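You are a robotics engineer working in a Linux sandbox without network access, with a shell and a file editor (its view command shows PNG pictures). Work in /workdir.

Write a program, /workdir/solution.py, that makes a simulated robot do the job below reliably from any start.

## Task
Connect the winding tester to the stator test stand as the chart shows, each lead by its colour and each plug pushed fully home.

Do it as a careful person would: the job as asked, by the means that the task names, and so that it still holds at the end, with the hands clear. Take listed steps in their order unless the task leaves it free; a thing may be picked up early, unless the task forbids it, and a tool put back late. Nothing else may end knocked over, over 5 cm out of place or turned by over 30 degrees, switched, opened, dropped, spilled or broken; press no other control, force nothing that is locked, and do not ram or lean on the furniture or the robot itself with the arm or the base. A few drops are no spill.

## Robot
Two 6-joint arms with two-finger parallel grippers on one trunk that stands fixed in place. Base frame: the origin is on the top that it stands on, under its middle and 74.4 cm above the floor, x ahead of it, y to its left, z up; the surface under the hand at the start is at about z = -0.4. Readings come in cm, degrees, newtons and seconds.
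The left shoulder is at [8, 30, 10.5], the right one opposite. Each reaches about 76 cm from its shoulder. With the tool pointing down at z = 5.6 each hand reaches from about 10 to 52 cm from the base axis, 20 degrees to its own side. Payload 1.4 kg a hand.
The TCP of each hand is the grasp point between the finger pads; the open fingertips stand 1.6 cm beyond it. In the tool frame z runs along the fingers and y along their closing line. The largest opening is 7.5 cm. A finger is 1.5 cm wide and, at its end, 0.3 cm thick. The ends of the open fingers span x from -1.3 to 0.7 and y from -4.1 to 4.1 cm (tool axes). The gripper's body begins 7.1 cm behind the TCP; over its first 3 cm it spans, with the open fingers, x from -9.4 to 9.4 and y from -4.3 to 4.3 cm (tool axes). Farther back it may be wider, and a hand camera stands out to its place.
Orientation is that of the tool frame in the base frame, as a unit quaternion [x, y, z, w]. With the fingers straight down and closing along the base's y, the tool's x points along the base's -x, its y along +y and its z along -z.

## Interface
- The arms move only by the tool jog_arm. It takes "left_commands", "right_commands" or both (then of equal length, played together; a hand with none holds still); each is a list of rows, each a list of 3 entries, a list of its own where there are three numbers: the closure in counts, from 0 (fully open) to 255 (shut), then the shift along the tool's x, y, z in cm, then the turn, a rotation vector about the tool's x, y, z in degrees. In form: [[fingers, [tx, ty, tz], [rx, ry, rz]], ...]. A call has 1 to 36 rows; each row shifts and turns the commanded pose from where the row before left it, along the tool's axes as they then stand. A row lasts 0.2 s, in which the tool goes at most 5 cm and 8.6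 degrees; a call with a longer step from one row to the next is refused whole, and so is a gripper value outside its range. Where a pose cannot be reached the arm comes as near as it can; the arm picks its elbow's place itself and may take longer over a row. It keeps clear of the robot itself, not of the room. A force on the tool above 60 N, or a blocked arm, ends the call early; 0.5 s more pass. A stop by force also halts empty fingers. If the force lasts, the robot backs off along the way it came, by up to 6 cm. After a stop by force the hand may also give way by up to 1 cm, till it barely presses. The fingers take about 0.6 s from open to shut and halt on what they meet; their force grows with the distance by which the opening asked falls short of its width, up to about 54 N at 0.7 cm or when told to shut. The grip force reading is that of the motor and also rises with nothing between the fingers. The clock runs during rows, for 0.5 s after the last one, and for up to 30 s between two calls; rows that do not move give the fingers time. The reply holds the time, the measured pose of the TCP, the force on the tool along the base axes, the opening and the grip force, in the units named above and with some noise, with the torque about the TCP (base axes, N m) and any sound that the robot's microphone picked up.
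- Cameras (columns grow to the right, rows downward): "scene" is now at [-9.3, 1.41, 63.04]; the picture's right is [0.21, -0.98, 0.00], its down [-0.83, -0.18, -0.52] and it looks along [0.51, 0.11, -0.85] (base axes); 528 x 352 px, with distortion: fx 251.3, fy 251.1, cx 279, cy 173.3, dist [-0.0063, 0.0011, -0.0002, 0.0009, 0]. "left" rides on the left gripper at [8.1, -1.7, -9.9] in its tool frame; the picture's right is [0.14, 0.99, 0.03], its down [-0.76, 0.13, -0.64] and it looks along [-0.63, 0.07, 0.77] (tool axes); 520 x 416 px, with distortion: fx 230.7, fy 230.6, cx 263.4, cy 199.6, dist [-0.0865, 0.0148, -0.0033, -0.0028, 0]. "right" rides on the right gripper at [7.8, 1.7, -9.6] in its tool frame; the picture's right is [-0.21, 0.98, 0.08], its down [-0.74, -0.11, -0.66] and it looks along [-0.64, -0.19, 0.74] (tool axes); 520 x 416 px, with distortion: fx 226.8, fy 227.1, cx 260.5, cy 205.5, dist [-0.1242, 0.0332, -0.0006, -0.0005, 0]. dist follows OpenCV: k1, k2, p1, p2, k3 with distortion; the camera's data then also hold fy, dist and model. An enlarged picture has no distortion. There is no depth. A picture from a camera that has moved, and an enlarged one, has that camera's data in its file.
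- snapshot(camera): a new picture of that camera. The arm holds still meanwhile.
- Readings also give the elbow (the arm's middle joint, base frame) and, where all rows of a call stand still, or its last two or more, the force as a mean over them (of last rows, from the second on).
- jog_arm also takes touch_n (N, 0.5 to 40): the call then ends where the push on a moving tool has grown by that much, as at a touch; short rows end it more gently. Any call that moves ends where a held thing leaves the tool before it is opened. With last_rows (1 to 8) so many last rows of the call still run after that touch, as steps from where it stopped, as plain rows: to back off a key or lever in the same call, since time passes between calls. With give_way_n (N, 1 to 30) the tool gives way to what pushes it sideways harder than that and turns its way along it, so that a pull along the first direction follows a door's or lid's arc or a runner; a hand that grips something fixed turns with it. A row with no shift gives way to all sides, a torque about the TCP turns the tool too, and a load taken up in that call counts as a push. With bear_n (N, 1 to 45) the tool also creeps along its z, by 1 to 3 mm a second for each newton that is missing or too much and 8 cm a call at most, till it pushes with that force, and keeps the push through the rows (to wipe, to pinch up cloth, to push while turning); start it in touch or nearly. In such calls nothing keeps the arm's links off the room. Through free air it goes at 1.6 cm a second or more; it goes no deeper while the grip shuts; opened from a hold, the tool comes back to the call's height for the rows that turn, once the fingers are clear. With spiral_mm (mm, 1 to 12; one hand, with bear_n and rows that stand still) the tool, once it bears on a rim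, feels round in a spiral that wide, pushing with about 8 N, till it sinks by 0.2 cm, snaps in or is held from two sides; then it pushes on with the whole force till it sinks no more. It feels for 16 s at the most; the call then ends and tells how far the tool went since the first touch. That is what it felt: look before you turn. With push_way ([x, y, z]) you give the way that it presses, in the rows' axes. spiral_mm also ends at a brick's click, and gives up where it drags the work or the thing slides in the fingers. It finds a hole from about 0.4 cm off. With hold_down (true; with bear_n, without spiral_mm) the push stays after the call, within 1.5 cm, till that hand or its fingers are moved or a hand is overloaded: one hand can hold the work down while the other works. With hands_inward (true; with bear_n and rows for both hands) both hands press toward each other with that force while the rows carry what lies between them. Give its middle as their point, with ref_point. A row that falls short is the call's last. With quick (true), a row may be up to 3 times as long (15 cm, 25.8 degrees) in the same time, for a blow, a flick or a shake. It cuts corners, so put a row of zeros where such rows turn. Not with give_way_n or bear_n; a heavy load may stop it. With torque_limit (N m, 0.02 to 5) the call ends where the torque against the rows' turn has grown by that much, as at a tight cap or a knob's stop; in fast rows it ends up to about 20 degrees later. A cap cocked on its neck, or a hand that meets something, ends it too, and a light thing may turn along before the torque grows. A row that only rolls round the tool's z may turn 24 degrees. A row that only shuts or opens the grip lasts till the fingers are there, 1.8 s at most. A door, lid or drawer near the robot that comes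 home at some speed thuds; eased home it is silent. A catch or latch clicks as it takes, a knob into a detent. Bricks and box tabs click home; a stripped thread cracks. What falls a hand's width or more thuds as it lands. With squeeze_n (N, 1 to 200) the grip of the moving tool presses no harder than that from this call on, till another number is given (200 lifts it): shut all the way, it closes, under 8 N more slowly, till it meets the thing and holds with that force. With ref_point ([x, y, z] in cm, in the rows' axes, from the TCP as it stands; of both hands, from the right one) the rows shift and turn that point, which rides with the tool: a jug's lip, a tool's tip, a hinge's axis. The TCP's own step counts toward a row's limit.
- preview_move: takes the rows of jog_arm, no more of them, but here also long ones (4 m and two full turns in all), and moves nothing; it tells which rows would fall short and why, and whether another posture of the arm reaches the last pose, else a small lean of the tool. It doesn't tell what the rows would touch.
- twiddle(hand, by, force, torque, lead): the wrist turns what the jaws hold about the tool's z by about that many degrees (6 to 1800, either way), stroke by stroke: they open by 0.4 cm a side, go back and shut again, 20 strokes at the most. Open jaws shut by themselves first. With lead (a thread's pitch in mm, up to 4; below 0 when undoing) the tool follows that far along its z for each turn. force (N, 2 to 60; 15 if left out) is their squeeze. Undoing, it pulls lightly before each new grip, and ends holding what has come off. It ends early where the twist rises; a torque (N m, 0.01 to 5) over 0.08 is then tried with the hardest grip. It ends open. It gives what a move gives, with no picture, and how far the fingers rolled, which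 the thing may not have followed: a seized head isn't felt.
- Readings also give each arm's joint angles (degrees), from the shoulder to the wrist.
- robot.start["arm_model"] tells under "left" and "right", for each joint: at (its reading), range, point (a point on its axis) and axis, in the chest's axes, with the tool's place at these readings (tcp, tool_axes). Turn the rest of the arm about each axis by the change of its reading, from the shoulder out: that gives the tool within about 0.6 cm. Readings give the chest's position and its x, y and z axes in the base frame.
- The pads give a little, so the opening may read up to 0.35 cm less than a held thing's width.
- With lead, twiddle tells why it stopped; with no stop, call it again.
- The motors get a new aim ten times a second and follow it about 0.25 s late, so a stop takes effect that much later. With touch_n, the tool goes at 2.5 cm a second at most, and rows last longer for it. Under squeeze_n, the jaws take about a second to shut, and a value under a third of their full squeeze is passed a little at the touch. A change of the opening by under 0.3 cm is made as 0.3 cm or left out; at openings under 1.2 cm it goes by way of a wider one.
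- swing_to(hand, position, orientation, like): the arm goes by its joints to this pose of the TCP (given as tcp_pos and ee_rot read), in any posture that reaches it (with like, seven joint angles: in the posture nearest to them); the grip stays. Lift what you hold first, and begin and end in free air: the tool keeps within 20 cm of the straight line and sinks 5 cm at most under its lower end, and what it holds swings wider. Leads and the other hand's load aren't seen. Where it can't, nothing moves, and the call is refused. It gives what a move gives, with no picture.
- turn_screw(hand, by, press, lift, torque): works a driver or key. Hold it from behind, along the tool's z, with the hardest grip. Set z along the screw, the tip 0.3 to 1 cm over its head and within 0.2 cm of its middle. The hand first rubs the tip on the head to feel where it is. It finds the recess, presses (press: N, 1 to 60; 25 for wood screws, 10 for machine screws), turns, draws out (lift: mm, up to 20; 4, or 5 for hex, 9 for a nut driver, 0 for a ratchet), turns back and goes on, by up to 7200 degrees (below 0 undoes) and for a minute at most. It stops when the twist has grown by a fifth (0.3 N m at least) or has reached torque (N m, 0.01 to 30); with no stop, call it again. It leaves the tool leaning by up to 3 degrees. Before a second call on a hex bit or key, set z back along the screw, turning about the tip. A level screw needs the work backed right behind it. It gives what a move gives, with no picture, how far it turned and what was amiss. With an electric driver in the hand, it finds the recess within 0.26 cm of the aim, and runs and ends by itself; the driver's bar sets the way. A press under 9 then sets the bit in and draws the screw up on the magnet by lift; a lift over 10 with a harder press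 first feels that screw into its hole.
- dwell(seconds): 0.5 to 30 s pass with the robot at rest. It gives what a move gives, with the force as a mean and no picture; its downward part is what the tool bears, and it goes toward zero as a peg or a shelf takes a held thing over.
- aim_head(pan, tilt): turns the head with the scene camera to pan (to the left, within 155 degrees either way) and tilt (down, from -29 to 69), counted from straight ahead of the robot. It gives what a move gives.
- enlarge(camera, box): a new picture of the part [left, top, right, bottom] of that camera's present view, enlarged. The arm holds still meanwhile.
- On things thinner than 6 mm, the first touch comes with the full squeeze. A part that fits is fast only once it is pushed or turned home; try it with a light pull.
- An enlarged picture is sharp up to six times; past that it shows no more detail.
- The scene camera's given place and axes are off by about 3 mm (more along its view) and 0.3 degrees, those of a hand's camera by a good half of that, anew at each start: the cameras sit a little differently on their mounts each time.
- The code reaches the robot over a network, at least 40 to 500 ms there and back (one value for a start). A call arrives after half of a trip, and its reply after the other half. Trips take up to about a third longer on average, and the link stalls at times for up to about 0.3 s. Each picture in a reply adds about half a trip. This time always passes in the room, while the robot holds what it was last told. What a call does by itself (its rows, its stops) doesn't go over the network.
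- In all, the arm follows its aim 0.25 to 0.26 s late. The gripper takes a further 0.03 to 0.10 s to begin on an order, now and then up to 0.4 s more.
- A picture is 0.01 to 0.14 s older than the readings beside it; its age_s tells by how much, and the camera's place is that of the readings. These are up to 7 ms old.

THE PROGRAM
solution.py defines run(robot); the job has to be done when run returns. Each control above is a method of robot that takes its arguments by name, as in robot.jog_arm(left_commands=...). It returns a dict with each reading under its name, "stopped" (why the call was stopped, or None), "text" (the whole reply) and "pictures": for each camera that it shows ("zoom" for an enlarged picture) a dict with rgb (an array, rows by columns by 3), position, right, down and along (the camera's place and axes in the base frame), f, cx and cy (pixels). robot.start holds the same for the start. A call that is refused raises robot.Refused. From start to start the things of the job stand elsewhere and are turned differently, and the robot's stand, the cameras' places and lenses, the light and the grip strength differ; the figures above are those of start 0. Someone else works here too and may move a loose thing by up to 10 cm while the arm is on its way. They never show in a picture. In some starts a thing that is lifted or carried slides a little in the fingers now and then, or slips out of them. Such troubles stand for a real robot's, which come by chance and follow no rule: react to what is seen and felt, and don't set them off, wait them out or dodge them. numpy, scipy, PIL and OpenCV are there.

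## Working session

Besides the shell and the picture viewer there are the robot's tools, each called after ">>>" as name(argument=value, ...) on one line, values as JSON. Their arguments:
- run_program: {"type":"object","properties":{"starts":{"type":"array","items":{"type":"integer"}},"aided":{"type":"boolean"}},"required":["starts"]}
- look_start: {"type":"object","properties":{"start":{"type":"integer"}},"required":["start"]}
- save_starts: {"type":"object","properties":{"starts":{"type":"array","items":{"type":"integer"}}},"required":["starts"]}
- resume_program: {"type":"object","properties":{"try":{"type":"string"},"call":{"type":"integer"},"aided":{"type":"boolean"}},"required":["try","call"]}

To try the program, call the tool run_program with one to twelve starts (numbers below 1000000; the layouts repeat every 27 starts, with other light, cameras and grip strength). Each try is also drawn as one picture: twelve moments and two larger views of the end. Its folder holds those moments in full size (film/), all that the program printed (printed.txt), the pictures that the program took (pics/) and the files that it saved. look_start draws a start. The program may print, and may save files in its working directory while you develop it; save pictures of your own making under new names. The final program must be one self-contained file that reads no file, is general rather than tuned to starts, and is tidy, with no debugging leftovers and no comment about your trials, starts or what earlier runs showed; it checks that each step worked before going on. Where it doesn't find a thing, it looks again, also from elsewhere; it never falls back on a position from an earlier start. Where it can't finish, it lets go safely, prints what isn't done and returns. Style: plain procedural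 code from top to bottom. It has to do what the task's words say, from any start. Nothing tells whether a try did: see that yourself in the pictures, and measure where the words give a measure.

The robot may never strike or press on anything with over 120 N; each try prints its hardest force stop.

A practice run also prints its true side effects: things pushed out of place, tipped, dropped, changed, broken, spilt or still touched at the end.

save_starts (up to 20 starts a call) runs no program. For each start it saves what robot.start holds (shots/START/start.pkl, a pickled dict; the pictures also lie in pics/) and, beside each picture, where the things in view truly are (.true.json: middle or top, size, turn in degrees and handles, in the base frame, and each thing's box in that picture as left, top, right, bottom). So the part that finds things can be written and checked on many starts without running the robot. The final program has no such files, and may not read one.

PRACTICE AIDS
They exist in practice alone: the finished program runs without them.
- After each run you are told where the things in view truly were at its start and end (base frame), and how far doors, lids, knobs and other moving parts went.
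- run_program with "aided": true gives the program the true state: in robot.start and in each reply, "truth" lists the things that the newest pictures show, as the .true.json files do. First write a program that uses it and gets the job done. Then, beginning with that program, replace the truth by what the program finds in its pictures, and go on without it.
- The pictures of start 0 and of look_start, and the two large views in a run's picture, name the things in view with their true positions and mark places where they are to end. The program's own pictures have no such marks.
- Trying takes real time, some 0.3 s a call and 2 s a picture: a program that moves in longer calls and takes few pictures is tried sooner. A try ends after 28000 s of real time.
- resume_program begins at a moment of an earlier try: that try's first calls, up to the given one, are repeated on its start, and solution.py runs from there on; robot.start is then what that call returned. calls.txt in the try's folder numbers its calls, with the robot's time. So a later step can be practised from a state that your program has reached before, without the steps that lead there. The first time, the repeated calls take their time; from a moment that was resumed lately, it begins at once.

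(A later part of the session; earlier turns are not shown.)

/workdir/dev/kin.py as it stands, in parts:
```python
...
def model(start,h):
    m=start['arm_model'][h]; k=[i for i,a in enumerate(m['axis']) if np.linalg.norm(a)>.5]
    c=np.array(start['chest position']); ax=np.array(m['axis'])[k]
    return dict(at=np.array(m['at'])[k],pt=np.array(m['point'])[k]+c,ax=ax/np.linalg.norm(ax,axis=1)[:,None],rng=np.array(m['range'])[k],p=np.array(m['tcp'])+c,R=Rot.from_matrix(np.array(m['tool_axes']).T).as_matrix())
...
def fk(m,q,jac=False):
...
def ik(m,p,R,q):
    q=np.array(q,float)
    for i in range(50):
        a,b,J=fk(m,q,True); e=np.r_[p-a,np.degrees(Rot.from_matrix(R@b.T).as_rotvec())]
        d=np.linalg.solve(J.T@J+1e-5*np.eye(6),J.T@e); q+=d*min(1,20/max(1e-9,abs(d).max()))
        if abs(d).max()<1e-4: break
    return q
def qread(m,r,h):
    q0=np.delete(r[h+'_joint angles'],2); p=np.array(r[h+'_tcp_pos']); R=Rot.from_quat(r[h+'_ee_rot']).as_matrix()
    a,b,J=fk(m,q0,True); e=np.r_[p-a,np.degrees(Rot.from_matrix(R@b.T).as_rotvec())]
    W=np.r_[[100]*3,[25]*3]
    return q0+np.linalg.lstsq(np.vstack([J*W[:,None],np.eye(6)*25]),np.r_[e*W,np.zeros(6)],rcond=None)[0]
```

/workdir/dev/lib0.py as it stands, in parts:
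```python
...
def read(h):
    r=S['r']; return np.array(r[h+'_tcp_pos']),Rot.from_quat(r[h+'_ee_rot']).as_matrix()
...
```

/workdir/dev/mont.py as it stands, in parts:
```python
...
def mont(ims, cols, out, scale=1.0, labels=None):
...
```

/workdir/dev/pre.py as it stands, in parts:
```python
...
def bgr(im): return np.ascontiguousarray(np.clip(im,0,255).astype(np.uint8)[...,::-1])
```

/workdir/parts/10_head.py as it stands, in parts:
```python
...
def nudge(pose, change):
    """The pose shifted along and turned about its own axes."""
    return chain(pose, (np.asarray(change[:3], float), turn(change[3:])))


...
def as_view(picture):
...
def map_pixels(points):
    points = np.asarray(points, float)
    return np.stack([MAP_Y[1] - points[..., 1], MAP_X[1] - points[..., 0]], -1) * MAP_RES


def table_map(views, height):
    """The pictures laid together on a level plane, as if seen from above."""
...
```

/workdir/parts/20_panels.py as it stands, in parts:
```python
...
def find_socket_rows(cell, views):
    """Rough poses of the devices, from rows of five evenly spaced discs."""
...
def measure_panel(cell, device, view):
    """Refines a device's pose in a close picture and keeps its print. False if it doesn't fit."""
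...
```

```bash
cd /workdir && cat dev/pre.py dev/lib0.py dev/kin.py dev/mont.py
```

```text
import pickle,sys,json,os,glob,time
sys.path.insert(0,'/workdir/dev')
import numpy as np, cv2
from mont import mont
np.set_printoptions(precision=2,suppress=True,linewidth=200)
STAT={}; VERB=[True]
def note(*a):
    if VERB[0]: print(*a)
def keep(*a,**k): pass
for f in sorted(glob.glob('/workdir/parts/*.py')): exec(compile(open(f).read(),f,'exec'))
def bgr(im): return np.ascontiguousarray(np.clip(im,0,255).astype(np.uint8)[...,::-1])
import numpy as np, pickle, time, cv2
from scipy.spatial.transform import Rotation as Rot
np.set_printoptions(precision=2,suppress=True,linewidth=200)
def rv(v): return Rot.from_rotvec(np.radians(v)).as_matrix()
def tov(R): return np.degrees(Rot.from_matrix(R).as_rotvec())
DOWN=np.diag([-1.,1,-1])
def ori(yaw,tilt,roll=0): return rv([0,0,yaw])@rv([roll,0,0])@rv([0,-tilt,0])@DOWN
S={}
LOG=[]
def init(robot):
    S['robot']=robot; S['r']=robot.start
    for h in ('left','right'):
        p,R=read(h); S[h]=dict(p=p,R=R,g=0)
def read(h):
    r=S['r']; return np.array(r[h+'_tcp_pos']),Rot.from_quat(r[h+'_ee_rot']).as_matrix()
def rows_to(h,p,R,g=None,step=3.,turn=7.,n=None):
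    a=S[h]
    if g is not None: a['g']=g
    p=np.array(p,float)
    w=tov(a['R'].T@R)
    n=n or max(1,int(np.ceil(max(np.linalg.norm(p-a['p'])/step,np.linalg.norm(w)/turn))))
    d=(p-a['p'])/n; rows=[]
    for i in range(n):
        rows.append([a['g'],(a['R'].T@d).tolist(),(w/n).tolist()])
        a['R']=a['R']@rv(w/n); a['p']=a['p']+d
    return rows
def move(h,p=None,R=None,g=None,step=3.,turn=7.,n=None,still=0,**kw):
    a=S[h]
    rows=rows_to(h,a['p'] if p is None else p,a['R'] if R is None else R,g,step,turn,n)+[[a['g'],[0,0,0],[0,0,0]]]*still
    for i in range(0,len(rows),36):
        S['r']=S['robot'].jog_arm(**{h+'_commands':rows[i:i+36]},**kw)
    if S['r']['stopped']: print('STOPPED',S['r']['stopped'])
    return S['r']
def dwell(t):
    S['r']=S['robot'].dwell(seconds=t)
def show(h,tag=''):
    r=S['r']; p,R=read(h); a=S[h]
    LOG.append(('state',tag,h,a['p'].copy(),a['R'].copy(),r))
    print(f"{tag:8s} t{r['time_s']:.1f} cmd{a['p']} err{p-a['p']} rot{tov(R@a['R'].T)} q{np.delete(r[h+'_joint angles'],2)} F{r.get(h+'_mean force',r[h+'_contact_force'])} w{r[h+'_width']}")
def snap(c,tag=''):
    r=S['robot'].snapshot(camera=c); LOG.append(('pic',tag,c,r['pictures'][c],S['r'],r.get('truth'))); return r['pictures'][c]
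def zoom(c,box,tag=''):
    r=S['robot'].enlarge(camera=c,box=[int(b) for b in box]); LOG.append(('zoom',tag,c,r['pictures']['zoom'],S['r'],r.get('truth'))); return r['pictures']['zoom']
def project(pic,P):
    P=np.atleast_2d(P)-pic['position']
    z=P@pic['along']; x=P@pic['right']/z; y=P@pic['down']/z
    if 'dist' in pic:
        k1,k2,p1,p2,k3=pic['dist']; r2=x*x+y*y; f=1+k1*r2+k2*r2**2+k3*r2**3
        x,y=x*f+2*p1*x*y+p2*(r2+2*x*x),y*f+p1*(r2+2*y*y)+2*p2*x*y
    return np.stack([pic['cx']+pic['f']*x,pic['cy']+pic.get('fy',pic['f'])*y],1)
def zoom_at(c,pic,P,k,tag=''):
    u,v=project(pic,P)[0]; H,W=pic['rgb'].shape[:2]; w,h=W/k/2,H/k/2
    u=np.clip(u,w,W-w); v=np.clip(v,h,H-h)
    return zoom(c,[u-w,v-h,u+w,v+h],tag)
def save(): pickle.dump(LOG,open('log.pkl','wb'))
import numpy as np
from scipy.spatial.transform import Rotation as Rot
def model(start,h):
    m=start['arm_model'][h]; k=[i for i,a in enumerate(m['axis']) if np.linalg.norm(a)>.5]
    c=np.array(start['chest position']); ax=np.array(m['axis'])[k]
    return dict(at=np.array(m['at'])[k],pt=np.array(m['point'])[k]+c,ax=ax/np.linalg.norm(ax,axis=1)[:,None],rng=np.array(m['range'])[k],p=np.array(m['tcp'])+c,R=Rot.from_matrix(np.array(m['tool_axes']).T).as_matrix())
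def rot(a,t):
    K=np.array([[0,-a[2],a[1]],[a[2],0,-a[0]],[-a[1],a[0],0]]); return np.eye(3)+np.sin(t)*K+(1-np.cos(t))*K@K
def fk(m,q,jac=False):
    R=np.eye(3); t=np.zeros(3); A=[];P=[]
    for a,p,d in zip(m['ax'],m['pt'],np.radians(q-m['at'])):
        A.append(R@a);P.append(R@p+t)
        r=rot(a,d); t=t+R@(p-r@p); R=R@r
    p=R@m['p']+t; R=R@m['R']
    if not jac: return p,R
    A=np.array(A);P=np.array(P)
    return p,R,np.vstack([np.radians(np.cross(A,p-P)).T,A.T])
def ik(m,p,R,q):
    q=np.array(q,float)
    for i in range(50):
        a,b,J=fk(m,q,True); e=np.r_[p-a,np.degrees(Rot.from_matrix(R@b.T).as_rotvec())]
        d=np.linalg.solve(J.T@J+1e-5*np.eye(6),J.T@e); q+=d*min(1,20/max(1e-9,abs(d).max()))
        if abs(d).max()<1e-4: break
    return q
def qread(m,r,h):
    q0=np.delete(r[h+'_joint angles'],2); p=np.array(r[h+'_tcp_pos']); R=Rot.from_quat(r[h+'_ee_rot']).as_matrix()
    a,b,J=fk(m,q0,True); e=np.r_[p-a,np.degrees(Rot.from_matrix(R@b.T).as_rotvec())]
    W=np.r_[[100]*3,[25]*3]
    return q0+np.linalg.lstsq(np.vstack([J*W[:,None],np.eye(6)*25]),np.r_[e*W,np.zeros(6)],rcond=None)[0]
import sys, cv2, numpy as np
def mont(ims, cols, out, scale=1.0, labels=None):
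    ims=[cv2.imread(i) if isinstance(i,str) else i for i in ims]
    if scale!=1: ims=[cv2.resize(i,None,fx=scale,fy=scale,interpolation=cv2.INTER_CUBIC if scale>1 else cv2.INTER_AREA) for i in ims]
    h=max(i.shape[0] for i in ims); w=max(i.shape[1] for i in ims)
    rows=(len(ims)+cols-1)//cols
    M=np.zeros((rows*h,cols*w,3),np.uint8)
    for k,i in enumerate(ims):
        if i.ndim==2: i=cv2.cvtColor(i,cv2.COLOR_GRAY2BGR)
        i=np.ascontiguousarray(i).copy()
        if labels: cv2.putText(i,str(labels[k]),(3,14),0,0.5,(0,255,255),1,cv2.LINE_AA)
        M[k//cols*h:k//cols*h+i.shape[0],k%cols*w:k%cols*w+i.shape[1]]=i
    cv2.imwrite(out,M)
if __name__=='__main__':
    mont(sys.argv[4:],int(sys.argv[2]),sys.argv[1],float(sys.argv[3]),labels=[s[-28:] for s in sys.argv[4:]])
```

View /workdir/start0/pics/000_scene.png

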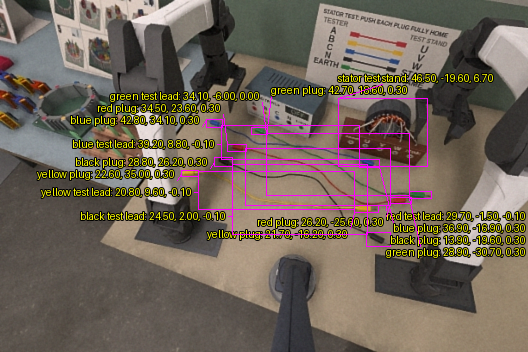

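View /workdir/runs/003_start0/pics/004_zoom.png

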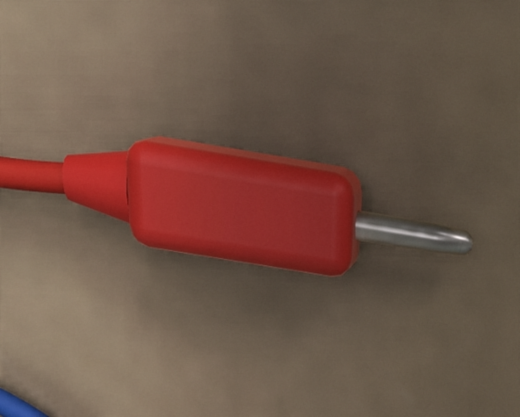

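```bash
cd /workdir && ls view runs/004_start0 runs/004_start0/film runs/004_start0/pics runs/005_start0 runs/005_start0/pics | head -150; cat dev/e2.py; cat shots/0/pics/000_scene.true.json | head -c 3000
```

```text
runs/004_start0:
calls.txt
film
film.png
log.pkl
pics
printed.txt
solution.py

runs/004_start0/film:
00_0s.png
01_12s.png
02_20s.png
03_31s.png
04_43s.png
05_54s.png
06_59s.png
07_70s.png
08_82s.png
09_94s.png
10_107s.png
11_117s.png

runs/004_start0/pics:
000_left.json
000_left.png
000_right.json
000_right.png
000_scene.json
000_scene.png
014_scene.json
014_scene.png
015_zoom.json
015_zoom.png
016_zoom.json
016_zoom.png
017_left.json
017_left.png
018_zoom.json
018_zoom.png
019_right.json
019_right.png
120_right.json
120_right.png

runs/005_start0:
calls.txt
film
film.png
log.pkl
pics
printed.txt
solution.py

runs/005_start0/pics:
000_left.json
000_left.png
000_right.json
000_right.png
000_scene.json
000_scene.png
005_scene.json
005_scene.png
006_zoom.json
006_zoom.png
007_zoom.json
007_zoom.png
008_zoom.json
008_zoom.png
009_zoom.json
009_zoom.png
010_zoom.json
010_zoom.png
011_zoom.json
011_zoom.png
012_zoom.json
012_zoom.png
013_zoom.json
013_zoom.png
014_zoom.json
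014_zoom.png
017_left.json
017_left.png
019_left.json
019_left.png
021_left.json
021_left.png
024_left.json
024_left.png
026_left.json
026_left.png
029_left.json
029_left.png
031_left.json
031_left.png
036_right.json
036_right.png
038_right.json
038_right.png
041_right.json
041_right.png
043_right.json
043_right.png
046_right.json
046_right.png
048_right.json
048_right.png
051_right.json
051_right.png

view:
m1.png
m2.png
def run(robot):
    init(robot)
    move('left',[24,37,16],ori(20,10)); show('left')
    move('right',[24,-37,16],ori(-20,10)); show('right')
    S['r']=robot.aim_head(pan=0,tilt=55)
    p=snap('scene','scene')
    for P in ([42,27,0],[42,0,0],[42,-28,0],[19,24,0],[19,0,0],[19,-25,0]):
        zoom_at('scene',p,P,850/p['f'],'tile')
    zoom_at('scene',p,[44,13,5],1150/p['f'],'tester')
    zoom_at('scene',p,[41,-21,4],1050/p['f'],'stand')
    zoom_at('scene',p,[66,-5,20],750/p['f'],'chart')
    for h,y in (('left',13),('right',-21)):
        for (x,dy,z,yaw,tilt) in [(30,0,9,0,15),(31,0,4,0,15),(31,7,4,0,15),(31,-7,4,0,15),(27,0,5,20,15),(27,0,5,-20,15),(30,0,5,0,0)]:
            move(h,[x,y+dy,z],ori(yaw,tilt),g=0,still=3); show(h); snap(h,'panel')
        move(h,[28,y,12]); move(h,[24,37*np.sign(y),16],ori(20*np.sign(y),10))
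    save()
{"time_s": 0.0, "things": [{"name": "red test lead", "centre": [29.7, -1.5, -0.1], "corners": [[34.4, 20.7, 0.3], [25.3, -22.8, 0.3], [25.3, -22.8, 0.3], [34.4, 20.7, 0.3]], "top_z": 0.3, "box": [245, 148, 390, 205]}, {"name": "red plug", "centre": [34.5, 23.6, 0.3], "size": [1.4, 1.4, 6.0], "yaw": -155.0, "tilt": 90, "foot_top_z": [-0.4, 1.0], "box": [227, 144, 246, 151]}, {"name": "red plug", "centre": [26.2, -25.6, 0.3], "size": [1.4, 1.4, 6.0], "yaw": -178.0, "tilt": 90, "foot_top_z": [-0.4, 1.0], "box": [390, 197, 411, 203]}, {"name": "yellow test lead", "centre": [20.8, 9.6, -0.1], "corners": [[23.4, 32.2, 0.3], [23.4, 32.2, 0.3], [21.4, -13.3, 0.4], [21.4, -13.3, 0.4]], "top_z": 0.4, "box": [198, 171, 354, 209]}, {"name": "yellow plug", "centre": [22.6, 35.0, 0.3], "size": [1.4, 1.4, 6.0], "yaw": -155.0, "tilt": 90, "foot_top_z": [-0.4, 1.0], "box": [181, 170, 198, 176]}, {"name": "yellow plug", "centre": [21.7, -16.2, 0.3], "size": [1.4, 1.4, 6.0], "yaw": -84.0, "tilt": 89, "foot_top_z": [-0.4, 1.1], "box": [354, 205, 378, 212]}, {"name": "blue test lead", "centre": [39.2, 8.8, -0.1], "corners": [[42.2, 31.2, 0.3], [42.2, 31.2, 0.3], [37.6, -14.1, 0.3], [37.6, -14.1, 0.3]], "top_z": 0.3, "box": [221, 125, 359, 159]}, {"name": "blue plug", "centre": [42.8, 34.1, 0.3], "size": [1.4, 1.4, 6.0], "yaw": -35.0, "tilt": 90, "foot_top_z": [-0.4, 1.0], "box": [206, 119, 222, 127]}, {"name": "blue plug", "centre": [36.9, -16.9, 0.3], "size": [1.4, 1.4, 6.0], "yaw": -52.0, "tilt": 90, "foot_top_z": [-0.4, 1.0], "box": [359, 159, 379, 167]}, {"name": "black test lead", "centre": [24.5, 2.0, -0.1], "corners": [[28.0, 23.4, 0.3], [14.9, -16.8, 0.3], [14.9, -16.8, 0.3], [28.0, 23.4, 0.3]], "top_z": 0.3, "box": [232, 164, 367, 234]}, {"name": "black plug", "centre": [28.8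, 26.2, 0.3], "size": [1.4, 1.4, 6.0], "yaw": -85.0, "tilt": 90, "foot_top_z": [-0.4, 1.0], "box": [214, 157, 232, 166]}, {"name": "black plug", "centre": [13.9, -19.6, 0.3], "size": [1.4, 1.4, 6.0], "yaw": -178.0, "tilt": 90, "foot_top_z": [-0.4, 1.0], "box": [366, 232, 390, 246]}, {"name": "green test lead", "centre": [34.1, -6.0, 0.0], "corners": [[41.8, 15.8, 0.3], [28.6, -27.8, 0.3], [28.6, -27.8, 0.3], [41.8, 15.8, 0.3]], "top_z": 0.3, "box": [266, 133, 409, 195]}, {"name": "green plug", "centre": [42.7, 18.6, 0.3], "size": [1.4, 1.4, 6.0], "yaw": -144.0, "tilt": 90, "foot_top_z": [-0.4, 1.0], "box": [251, 127, 267, 134]}, {"name": "green plug", "centre": [28.9, -30.7, 0.3], "size": [1.4, 1.4, 6.0], "yaw": -22.0, "tilt": 90, "foot_top_z": [-0.4, 1.0], "box": [409, 191, 431, 198]}, {"name": "stator test stand", "centre": [46.5, -19.6, 6.7], "size": [23.4, 12.7, 14.2], "yaw": -96.0, "tilt": 0, "foot_top_z": [-0.4, 13.8], "box": [338, 98, 427, 166]}]}
```

View /workdir/runs/004_start0/film.png

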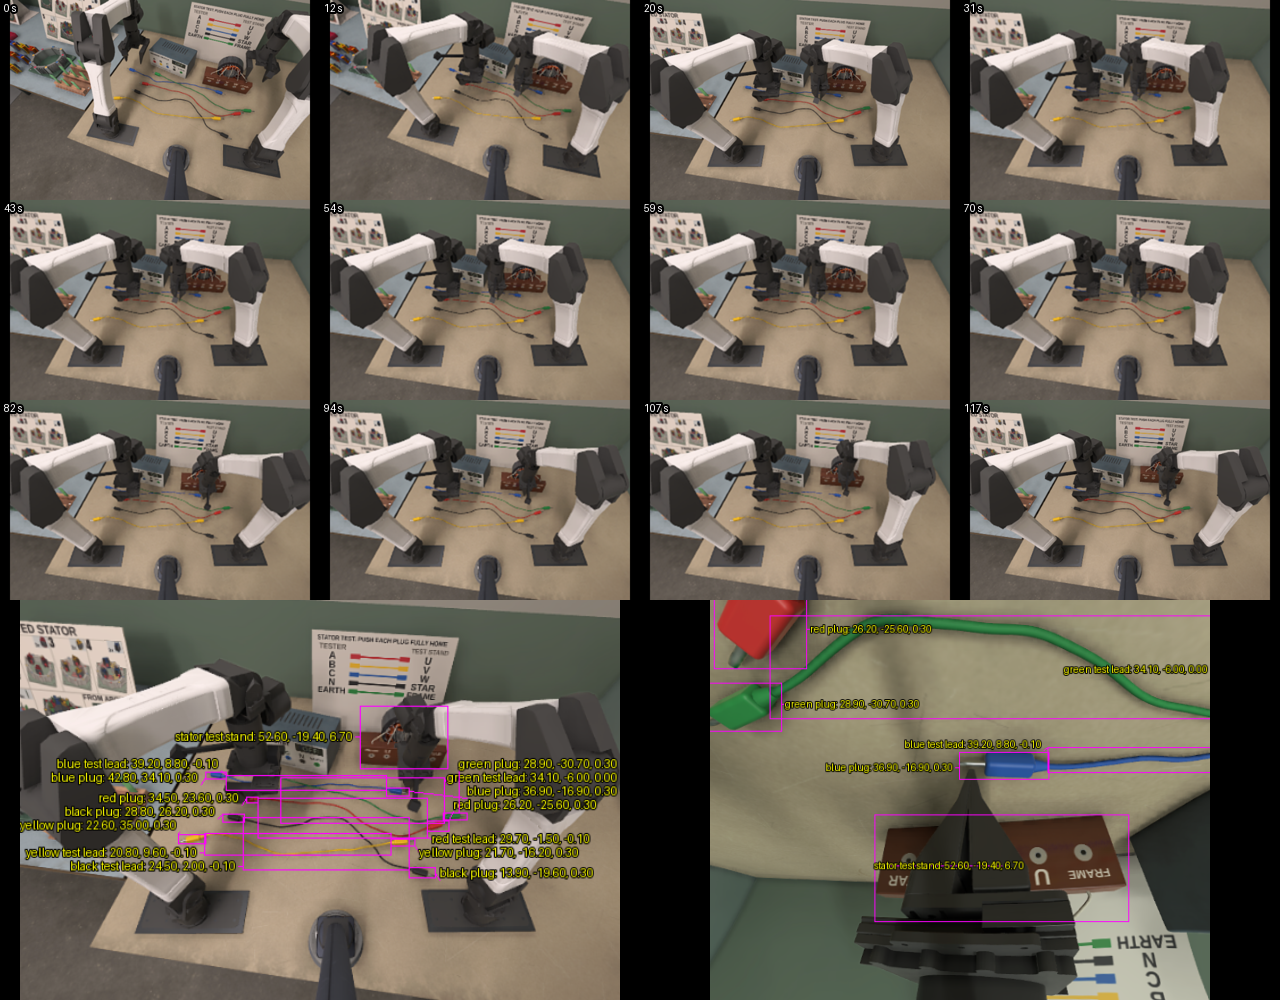

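```bash
cd /workdir && cat dev/a4.py; cat > dev/b1.py <<'E'
exec(open('/workdir/dev/pre.py').read())
ims=[];labs=[]
for s in (0,1,3,4,5,7):
    L=pickle.load(open(f'runs/005_start{s}/log.pkl','rb'))
    views=[as_view(e[3]) for e in L if e[1]=='tile']
    im,seen=table_map(views,0.0)
    ims.append(bgr(im)); labs.append(s)
mont(ims,2,'view/m1.png',0.8,labs)
E
python3 dev/b1.py
```

```text
exec(open('dev/pre.py').read())
import kin
out={}
for s in (0,1,3,4,5,7,9,10,11,14,22,23):
    L=pickle.load(open(f'runs/005_start{s}/log.pkl','rb'))
    cell={'table':-0.55}
    t=time.time()
    D=find_socket_rows(cell,[as_view(l[3]) for l in L if l[1]=='tile'])
    print(s,{k:(round(float(d['score']),2),d['pose'][0]) for k,d in D.items()},round(time.time()-t,1))
    for k,d in D.items():
        if not measure_panel(cell,d,[as_view(l[3]) for l in L if l[1]==k][0]): print('FAIL'); continue
        h='left' if k=='tester' else 'right'
        for l in L:
            if l[1]=='panel' and l[2]==h:
                v=as_view(l[3]); t=time.time(); c=locate_camera(d,v,5)
                if c is None: print('  none',STAT); continue
                c=chain(d['pose'],c); r=l[4]
                tool=np.array(r[h+'_tcp_pos']),Rotation.from_quat(r[h+'_ee_rot']).as_matrix()
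                true=chain(c,chain(invert(v['pose']),tool)); g=gap(tool,true)
                out.setdefault((s,h),[]).append((tool,true,r))
                if s in (0,11): print('  ',h,g,tool[1].T@g[3:],STAT,round(time.time()-t,1))
pickle.dump(out,open('dev/poses.pkl','wb'))
```

View /workdir/view/m1.png

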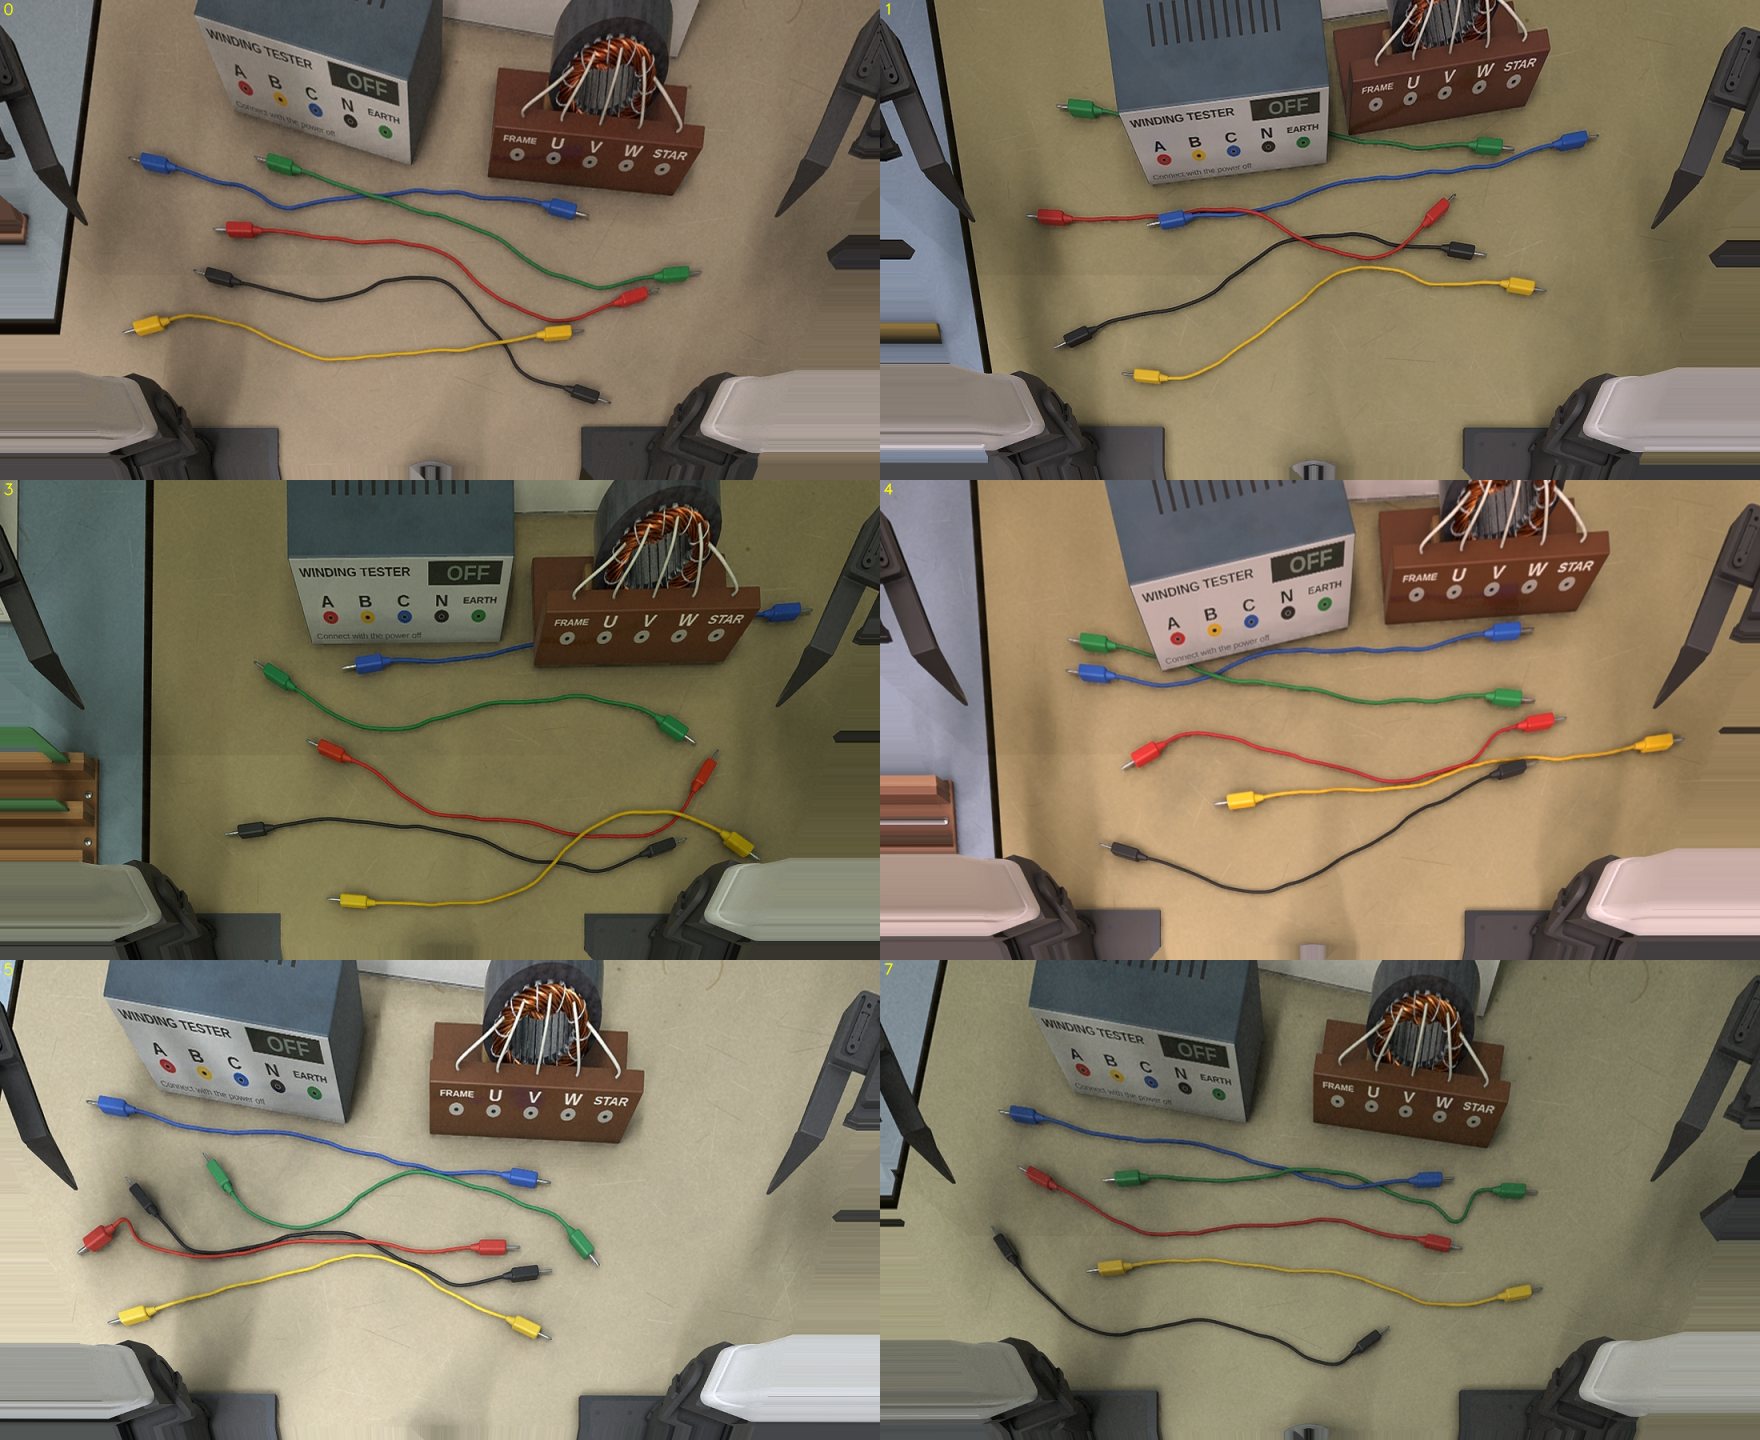

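```bash
cd /workdir && cat > dev/b2.py <<'E'
exec(open('/workdir/dev/pre.py').read())
import kin
P=pickle.load(open('dev/poses.pkl','rb'))
st=pickle.load(open('shots/0/start.pkl','rb'))
print(st['arm_model']['left'])
for (s,h),S in P.items():
    st=pickle.load(open(f'shots/{s}/start.pkl','rb')); m=kin.model(st,h)
    Q=[kin.qread(m,r,h) for _,_,r in S]
    def f(x):
        e=[]
        for q,(tool,true,r) in zip(Q,S):
            p,R=kin.fk(m,q+x[:6]); e.append(gap((p+x[6:9],R),true)/[.1,.1,.1,.3,.3,.3])
        return np.r_[np.ravel(e),x[:6]/2,x[6:]/.4]
    r=least_squares(f,np.zeros(9),loss='soft_l1')
    e=r.fun[:-9].reshape(-1,6)*[.1,.1,.1,.3,.3,.3]
    print(s,h[0],len(S),r.x,np.sqrt((e**2).mean(0)))
E
python3 dev/b2.py; python3 - <<'E'
import json
print(open('/workdir/runs/003_start0/pics/004_zoom.json').read())
E
```

```text
{'at': [0.58, 25.25, 0.0, 75.68, 79.77, 89.46, 0.66], 'range': [[-148.0, 173.0], [-88.0, 118.0], [0.0, 0.0], [2.0, 175.0], [-88.0, 88.0], [2.0, 178.0], [-118.0, 118.0]], 'point': [[6.0, 30.0, -4.09], [8.0, 29.98, 0.0], [8.0, 29.98, 0.0], [19.26, 29.86, 23.88], [44.45, 29.61, 25.13], [48.31, 29.57, 17.68], [44.32, 29.58, 14.2]], 'axis': [[0.0, 0.0, -1.0], [0.01, 1.0, 0.0], [0.0, 0.0, 0.0], [0.01, 1.0, 0.0], [0.01, 1.0, 0.0], [0.9999, -0.01, -0.0123], [0.0124, 0.0093, 0.9999]], 'slides': [False, False, False, False, False, False, False], 'tcp': [39.76, 29.45, 1.15], 'tool_axes': [[-0.9999, -0.0016, 0.0124], [-0.0017, 1.0, -0.0093], [-0.0124, -0.0093, -0.9999]]}
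0 l 7 [-0.73 -0.05  0.36  1.75  1.65 -2.57  0.85 -0.34 -0.01] [0.09 0.04 0.06 0.16 0.37 0.32]
0 r 7 [ 0.52 -0.14 -0.1  -0.55  0.5   1.33  0.34  0.07 -0.18] [0.06 0.11 0.09 0.21 0.26 0.35]
1 r 6 [ 0.35 -0.68  0.56  2.98  1.01 -0.93  1.84  0.1   0.12] [0.09 0.1  0.2  0.29 0.54 0.4 ]
1 l 6 [ 0.57 -1.28  1.33  0.38  1.42 -1.71  1.68 -0.62 -0.8 ] [0.31 0.29 0.31 0.51 1.7  1.55]
3 r 5 [-1.29  2.82 -1.62  2.91 -2.26  0.68  0.81 -0.49  0.28] [0.3  0.24 0.22 0.59 1.47 1.21]
4 r 7 [-0.46  1.17  0.24  2.21 -0.17 -1.32  1.56 -0.27 -0.29] [0.12 0.2  0.16 0.28 0.54 0.52]
4 l 7 [-1.8   0.65  0.56 -0.21 -0.58 -4.13 -0.03 -0.79  0.12] [0.2  0.11 0.17 0.29 0.84 0.46]
5 l 6 [ 1.11 -0.56  0.15  0.66  0.59 -3.74 -0.03  0.09  0.19] [0.13 0.1  0.03 0.2  0.29 0.27]
5 r 5 [-0.3   0.37 -0.37  4.23 -0.52 -0.49  1.3   0.3  -0.15] [0.06 0.06 0.04 0.15 0.09 0.23]
7 l 6 [-0.   -0.74  0.17 -0.97  1.32  0.5  -0.23  0.2  -0.1 ] [0.03 0.05 0.03 0.02 0.13 0.16]
7 r 6 [-0.15 -0.25  0.5   0.05  0.8   2.36  0.45  0.33  0.18] [0.07 0.08 0.13 0.11 0.45 0.21]
9 r 7 [-0.01  0.01  0.2  -2.04 -1.04  2.07 -0.12 -0.55 -0.22] [0.05 0.06 0.27 0.27 0.63 0.21]
9 l 7 [-0.47  0.15 -0.03  1.05 -0.34  2.37  0.38  0.05 -0.12] [0.08 0.13 0.06 0.08 0.2  0.12]
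10 l 7 [-0.83  0.02 -0.14 -0.58 -2.24  2.29 -0.05  0.03 -0.07] [0.08 0.07 0.06 0.12 0.16 0.15]
10 r 6 [-1.92 -0.72  1.35  1.98 -2.2   2.68  1.83 -0.67 -0.03] [0.13 0.18 0.1  0.44 0.57 1.22]
11 l 7 [ 0.34 -0.05 -0.57 -3.19  1.2   0.94 -1.64  0.08 -0.04] [0.04 0.12 0.07 0.12 0.36 0.1 ]
11 r 7 [-0.66  0.21 -0.54 -0.41 -0.3   0.41 -0.19 -0.2   0.08] [0.05 0.05 0.08 0.19 0.47 0.27]
14 r 7 [-0.11 -0.16  0.29 -2.9  -0.68  1.92 -0.67 -0.25 -0.39] [0.11 0.08 0.05 0.22 0.18 0.43]
22 l 7 [ 1.15 -0.7   0.13 -2.35  0.6  -4.8  -0.72 -0.13 -0.16] [0.05 0.08 0.12 0.16 0.26 0.2 ]
22 r 7 [-0.43 -0.5   0.06 -1.97 -0.03  0.14 -0.66 -0.33 -0.04] [0.05 0.06 0.1  0.21 0.37 0.35]
23 r 5 [-1.05 -0.63  0.68  3.27 -2.73  2.83  1.61 -0.04  0.21] [0.06 0.13 0.12 0.27 0.5  0.26]
23 l 7 [-0.16 -0.16  0.09 -0.39 -1.06 -3.33 -0.46 -0.04  0.11] [0.07 0.09 0.09 0.15 0.31 0.25]
{"position": [31.7, 27.89, 21.66], "right": [-0.1449, 0.9887, -0.0389], "down": [0.7696, 0.1373, 0.6237], "along": [0.6219, 0.0604, -0.7807], "f": 1262.3, "cx": 547.7, "cy": 974.3, "age_s": 0.014}
```

```bash
cd /workdir && cat > dev/b2.py <<'E'
exec(open('/workdir/dev/pre.py').read())
import kin
P=pickle.load(open('dev/poses.pkl','rb'))
for (s,h),S in P.items():
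    if s in (1,3,4): continue
    st=pickle.load(open(f'shots/{s}/start.pkl','rb')); m=kin.model(st,h)
    Q=[kin.qread(m,r,h) for _,_,r in S]
    o=[]
    for pr in ([6]*6+[.3]*3+[.001]*6,[.001]*6+[.3]*3+[.5]*3+[4]*3,[1.]*6+[.3]*3+[.5]*3+[4]*3):
      def f(x):
        e=[]
        for q,(tool,true,r) in zip(Q,S):
            p,R=nudge(kin.fk(m,q+x[:6]),x[9:]); e.append(gap((p+x[6:9],R),true)/[.1,.1,.1,.3,.3,.3])
        return np.r_[np.ravel(e),x/pr]
      r=least_squares(f,np.zeros(15)); o.append(r)
    print(s,h[0],len(S),[round(r.cost*2) for r in o],o[0].x[:9].round(1),o[1].x[6:].round(1))
E
python3 dev/b2.py
```

```text
0 l 7 [38, 75, 35] [-1.   0.4 -0.3  1.8  1.6 -2.8  0.6 -0.3 -0.1] [ 0.5  0.8 -0.1 -0.   0.3  0.  -2.6  0.8  2.1]
0 r 7 [36, 41, 35] [ 0.6 -0.1 -0.  -0.7  0.6  1.5  0.3  0.  -0.1] [ 0.6  0.1 -0.1 -0.   0.3 -0.1  0.1 -0.9  0.9]
5 l 6 [30, 29, 26] [ 1.  -0.4 -0.1  0.8  0.6 -3.8 -0.1  0.1  0.1] [-0.2  0.1 -0.1  0.1  0.1 -0.5 -0.4 -0.   4.8]
5 r 5 [23, 58, 27] [-0.8  1.5 -1.7  4.4 -0.6 -1.   0.7  0.3 -0.2] [ 0.2 -0.2 -0.1  0.4 -0.1 -0.1  0.9  4.2 -0.4]
7 l 6 [6, 21, 7] [ 0.  -0.9  0.5 -1.1  1.3  0.5 -0.1  0.2 -0. ] [ 0.2  0.2  0.1 -0.2  0.1 -0.1 -0.3 -2.  -0.7]
7 r 6 [37, 43, 37] [-0.1 -0.   0.2  0.2  0.8  2.4  0.4  0.3  0.2] [ 0.2  0.2 -0.  -0.1 -0.1 -0.1  0.9  0.1  2.5]
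9 r 7 [89, 104, 80] [-0.1  0.7 -0.  -2.3 -1.1  2.  -0.3 -0.6  0. ] [ 0.2  0.  -0.2 -0.3  0.1  0.  -1.6 -1.1  2.2]
9 l 7 [25, 33, 20] [-0.5  0.3 -0.2  1.1 -0.4  2.3  0.3  0.1 -0.1] [ 0.5  0.4 -0.3  0.4 -0.2 -0.2 -0.5  1.1 -2.7]
10 l 7 [17, 43, 19] [-0.8  0.  -0.  -0.7 -2.2  2.3 -0.   0.  -0. ] [ 0.2 -0.1 -0.2  0.1 -0.4 -0.2  2.   0.7 -3.2]
10 r 6 [197, 261, 199] [-3.   0.2  0.5  1.9 -2.5  1.3  1.3 -0.4 -0. ] [ 0.6 -0.9 -0.4  0.1 -0.3 -0.1 -0.7  3.3  4.1]
11 l 7 [48, 131, 43] [ 1.1 -0.9  0.6 -3.5  1.4  1.7 -1.1  0.1  0.1] [-0.1 -0.7  0.   0.  -0.2 -0.3  1.2 -3.8 -1.1]
11 r 7 [34, 41, 32] [-0.8  0.1 -0.5 -0.4 -0.3  0.3 -0.2 -0.2  0.1] [ 0.  -0.1 -0.  -0.3 -0.1 -0.2 -0.3 -0.7  1.1]
14 r 7 [41, 85, 39] [ 0.  -0.4  1.1 -3.5 -0.6  2.1 -0.5 -0.2 -0.2] [ 0.   0.5 -0.3 -0.2 -0.1  0.1 -1.6 -2.3  2.2]
22 l 7 [34, 76, 35] [ 1.4 -0.8  0.6 -2.7  0.7 -4.5 -0.6 -0.1 -0. ] [-0.2 -0.8 -0.1 -0.1  0.1 -0.2  1.3 -2.7  5.5]
22 r 7 [42, 85, 43] [-0.5 -0.7  0.4 -2.2 -0.   0.1 -0.6 -0.3  0.1] [ 0.  -0.2 -0.  -0.2  0.  -0.2 -0.7 -2.2  0.7]
23 r 5 [61, 112, 63] [-1.8  0.4 -0.6  3.6 -2.8  2.1  1.   0.1  0.1] [ 0.2 -0.3  0.1  0.2  0.2 -0.2 -1.2  4.1  3.7]
23 l 7 [31, 34, 30] [-0.1 -0.3  0.3 -0.5 -1.1 -3.3 -0.4 -0.1  0.1] [-0.5 -0.4 -0.  -0.   0.3 -0.2  1.1  0.2  3.2]
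```

```bash
cd /workdir && cat > dev/b3.py <<'E'
exec(open('/workdir/dev/pre.py').read())
import kin
for run,s in (('004_start0',0),('005_start5',5),('005_start7',7),('007_start10',10),('005_start11',11)):
  L=pickle.load(open(f'runs/{run}/log.pkl','rb'))
  st=pickle.load(open(f'shots/{s}/start.pkl','rb'))
  for h in ('left','right'):
    m=kin.model(st,h); D=[];T=[]
    for e in L:
        if e[0]=='state' and e[2]==h:
            r=e[5]; q=kin.qread(m,r,h); qc=kin.ik(m,e[3],e[4],q); p,R,J=kin.fk(m,q,True)
            F=np.array(r.get(h+'_mean force',r[h+'_contact_force'])); M=np.array(r[h+'_ft_torque'])
            T.append(np.degrees(J[:3].T@F)/100+J[3:].T@M); D.append(np.radians(qc-q))
    if len(D)<5: continue
    D=np.array(D);T=np.array(T)
    fits=[np.polyfit(D[:,j],T[:,j],1) for j in range(6)]
    print(run,h,len(D),np.array([f[0] for f in fits]).round(1),np.degrees([f[1]/f[0] for f in fits]),np.array([np.corrcoef(D[:,j],T[:,j])[0,1] for j in range(6)]))
print(r['text']); print(r.keys())
E
python3 dev/b3.py
```

```text
004_start0 right 92 [ -49.1  -19.6 -107.2  -20.    19.3   -9.7] [-0.02 -0.1   0.02 -0.57 -0.65  0.27] [-0.88 -0.49 -0.91 -0.62  0.45 -0.62]
005_start5 left 8 [ -12.6   28.2 -102.6    8.5    0.3   -8.1] [ -0.51  -0.24   0.21  -0.33 -19.16  -0.1 ] [-0.48  0.76 -0.96  0.09  0.02 -0.61]
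005_start5 right 8 [-23.5  20.4 -87.1  -1.3   4.7 -10.6] [-0.05  0.07 -0.24 -0.48 -0.04  0.12] [-0.76  0.72 -0.87 -0.02  0.35 -0.85]
005_start7 left 8 [-38.9  37.4 -85.1  11.5   4.  -11.1] [-0.04  0.16 -0.22  0.15 -1.18  0.  ] [-0.89  0.85 -0.87  0.15  0.26 -0.67]
005_start7 right 8 [-10.3  36.6 -71.4  35.4   7.   -6.8] [-0.04 -0.48 -0.11  0.11 -0.4   0.24] [-0.5   0.88 -0.89  0.48  0.53 -0.83]
005_start11 left 8 [-30.1  33.5 -75.1  20.7   3.2  -8.7] [-0.03 -0.06  0.09 -0.07 -1.29  0.09] [-0.93  0.88 -0.9   0.28  0.26 -0.79]
005_start11 right 8 [ -32.1   41.9 -102.5   18.2   11.    -8.9] [-0.11 -0.31 -0.13  0.06 -0.06  0.1 ] [-0.92  0.81 -0.93  0.31  0.65 -0.93]
time_s: 46.4
left_tcp_pos: [23.88, 36.85, 15.48]
left_ee_rot: [-0.177, 0.981, 0.017, 0.077]
left_contact_force: [-0.5, -0.6, -3.1]
left_mean force: [-0.78, -0.99, -2.98]
left_ft_torque: [0.03, 0.0, 0.08]
left_width: 7.5
left_grip_force: 0.0
left_joint angles: [-20.6, -15.8, 0.0, 110.5, 76.2, 90.4, -0.1]
left_elbow: [1.09, 28.2, 35.89]
right_tcp_pos: [29.8, -21.0, 4.96]
right_ee_rot: [0.0, 1.0, -0.005, 0.004]
right_contact_force: [-5.0, 0.6, -1.0]
right_mean force: [-4.73, -0.1, -1.5]
right_ft_torque: [-0.01, -0.08, -0.06]
right_width: 7.5
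right_grip_force: 0.1
right_joint angles: [18.1, 7.6, 0.0, 113.8, 58.4, 90.7, 18.1]
right_elbow: [11.2, -28.3, 36.7]
right joints allow a turn about the tool's z of: [100.0, -140.0]
chest position: [-0.0, -0.01, 10.51]
chest axes: [[1.0, 0.0, 0.0], [0.0, 1.0, 0.0], [0.0, 0.0, 1.0]]
head pan, tilt: [-0.1, 55.0]
dict_keys(['stopped', 'text', 'time_s', 'left_tcp_pos', 'left_ee_rot', 'left_contact_force', 'left_mean force', 'left_ft_torque', 'left_width', 'left_grip_force', 'left_joint angles', 'left_elbow', 'right_tcp_pos', 'right_ee_rot', 'right_contact_force', 'right_mean force', 'right_ft_torque', 'right_width', 'right_grip_force', 'right_joint angles', 'right_elbow', "right joints allow a turn about the tool's z of", 'chest position', 'chest axes', 'head pan, tilt', 'truth', 'pictures'])
```

```bash
cd /workdir && df -h . | tail -1; cat > dev/b4.py <<'E'
exec(open('/workdir/dev/pre.py').read())
VERB[0]=False
def feat(c):
    l=np.log(np.asarray(c)+8.); return np.stack([l[...,0]-l[...,1],l[...,2]-l[...,1],l.max(-1)],-1)
rows={c:[] for c in COLOURS+('table','white','brown')}
for s in (0,1,3,4,5,7,9,10,11,14,22,23):
    L=pickle.load(open(f'runs/005_start{s}/log.pkl','rb'))
    views=[as_view(e[3]) for e in L if e[1]=='tile']
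    cell={'table':-.55}
    D=find_socket_rows(cell,views)
    for k,d in D.items(): measure_panel(cell,d,[as_view(l[3]) for l in L if l[1]==k][0])
    T=[e[5] for e in L if e[1]=='scene'][0]
    T=T['things'] if isinstance(T,dict) else T
    im,seen=table_map(views,0.3)
    for t in T:
        if t['name'].endswith('plug'):
            u,v=map_pixels(t['centre']).round().astype(int)
            rows[t['name'].split()[0]].append(feat(np.median(im[v-4:v+5,u-6:u+7].reshape(-1,3),0)))
    rows['table'].append(feat(np.median(im[300:500,250:850].reshape(-1,3),0)))
    for k,n in (('tester','white'),('stand','brown')):
        if 'print' in D[k]: rows[n].append(feat(np.median(D[k]['print'].reshape(-1,3),0)))
for c,r in rows.items():
    r=np.array(r); print(c,len(r),np.median(r,0),np.percentile(r,5,0),np.percentile(r,95,0))
# layouts: pinned leads and distances
for s in list(range(16))+[43]+list(range(17,27)):
    T={}
    for f in glob.glob(f'shots/{s}/pics/*.true.json'):
        for t in json.load(open(f))['things']: T[t['name']]=t
    print(s,[(n[:6],t['centre'][:2],t['tilt'],t['foot_top_z'][0]) for n,t in T.items() if 'tester' in n or 'test stand' in n],T['red plug']['foot_top_z'][0])
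E
python3 dev/b4.py
```

```text
/dev/vda        252G  1.9G   80G   3% /
red 24 [ 1.09 -0.13  5.12] [ 0.91 -0.61  4.87] [1.27 0.11 5.43]
yellow 24 [ 0.16 -1.28  5.31] [ 0.1  -1.72  4.99] [ 0.27 -0.84  5.55]
blue 24 [-0.44  0.55  4.98] [-0.64  0.47  4.78] [-0.37  0.63  5.25]
black 24 [-0.02 -0.06  3.98] [-0.05 -0.13  3.82] [0.09 0.01 4.26]
green 24 [-0.82 -0.58  4.79] [-1.03 -0.75  4.56] [-0.64 -0.42  5.  ]
table 12 [ 0.08 -0.26  5.06] [ 0.01 -0.37  4.83] [ 0.15 -0.17  5.29]
white 10 [ 0.   -0.09  5.03] [-0.04 -0.16  4.86] [ 0.1  -0.02  5.26]
brown 12 [ 0.39 -0.42  4.36] [ 0.32 -0.61  4.23] [ 0.51 -0.28  4.61]
0 [('stator', [46.5, -19.6], 0, -0.4)] -0.4
1 [('windin', [48.3, 10.4], 3, -0.8)] -0.9
2 [('stator', [47.5, -15.2], 0, -0.2)] -0.2
3 [('stator', [47.5, -24.1], 2, -0.1)] -0.1
4 [('stator', [53.1, -20.4], 0, -0.4)] -0.4
5 [('windin', [52.6, 21.0], 0, -0.8), ('stator', [49.0, -12.3], 0, -0.8)] -0.8
6 [('stator', [47.0, -24.9], 0, -0.8)] -0.8
7 [('windin', [51.8, 17.5], 0, -0.9)] -0.9
8 [('stator', [45.1, -21.8], 0, -0.3)] -0.4
9 [('windin', [49.1, 12.2], 0, -0.1)] -0.1
10 [('stator', [46.9, -15.9], 0, -0.5), ('windin', [51.3, 11.5], 0, -0.5)] -0.5
11 [('windin', [50.8, 16.8], 0, -0.5), ('stator', [47.4, -13.2], 0, -0.5)] -0.5
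12 [('stator', [48.5, -26.9], 0, -0.9)] -0.9
13 [('stator', [50.0, -15.8], 0, -0.9)] -0.9
14 [('stator', [44.9, -26.4], 0, -0.1)] -0.1
15 [('stator', [50.5, -24.7], 0, -0.4)] -0.4
43 [('stator', [50.4, -20.4], 0, -0.5)] -0.5
17 [('stator', [47.5, -27.1], 0, -0.3)] -0.3
18 [('stator', [50.5, -23.9], 0, -0.5)] -0.5
19 [('stator', [45.6, -28.4], 0, -0.7)] -0.7
20 [('stator', [44.8, -24.4], 0, -0.2)] -0.2
21 [('stator', [50.1, -19.4], 0, -0.4)] -0.4
22 [('stator', [45.6, -25.8], 0, -0.8)] -0.8
23 [('stator', [53.2, -15.6], 0, -0.9)] -0.9
24 [('stator', [44.6, -24.0], 0, -0.6)] -0.7
25 [('stator', [45.5, -26.3], 0, -0.8)] -0.8
26 [('stator', [45.8, -16.7], 0, -0.1)] -0.1
```

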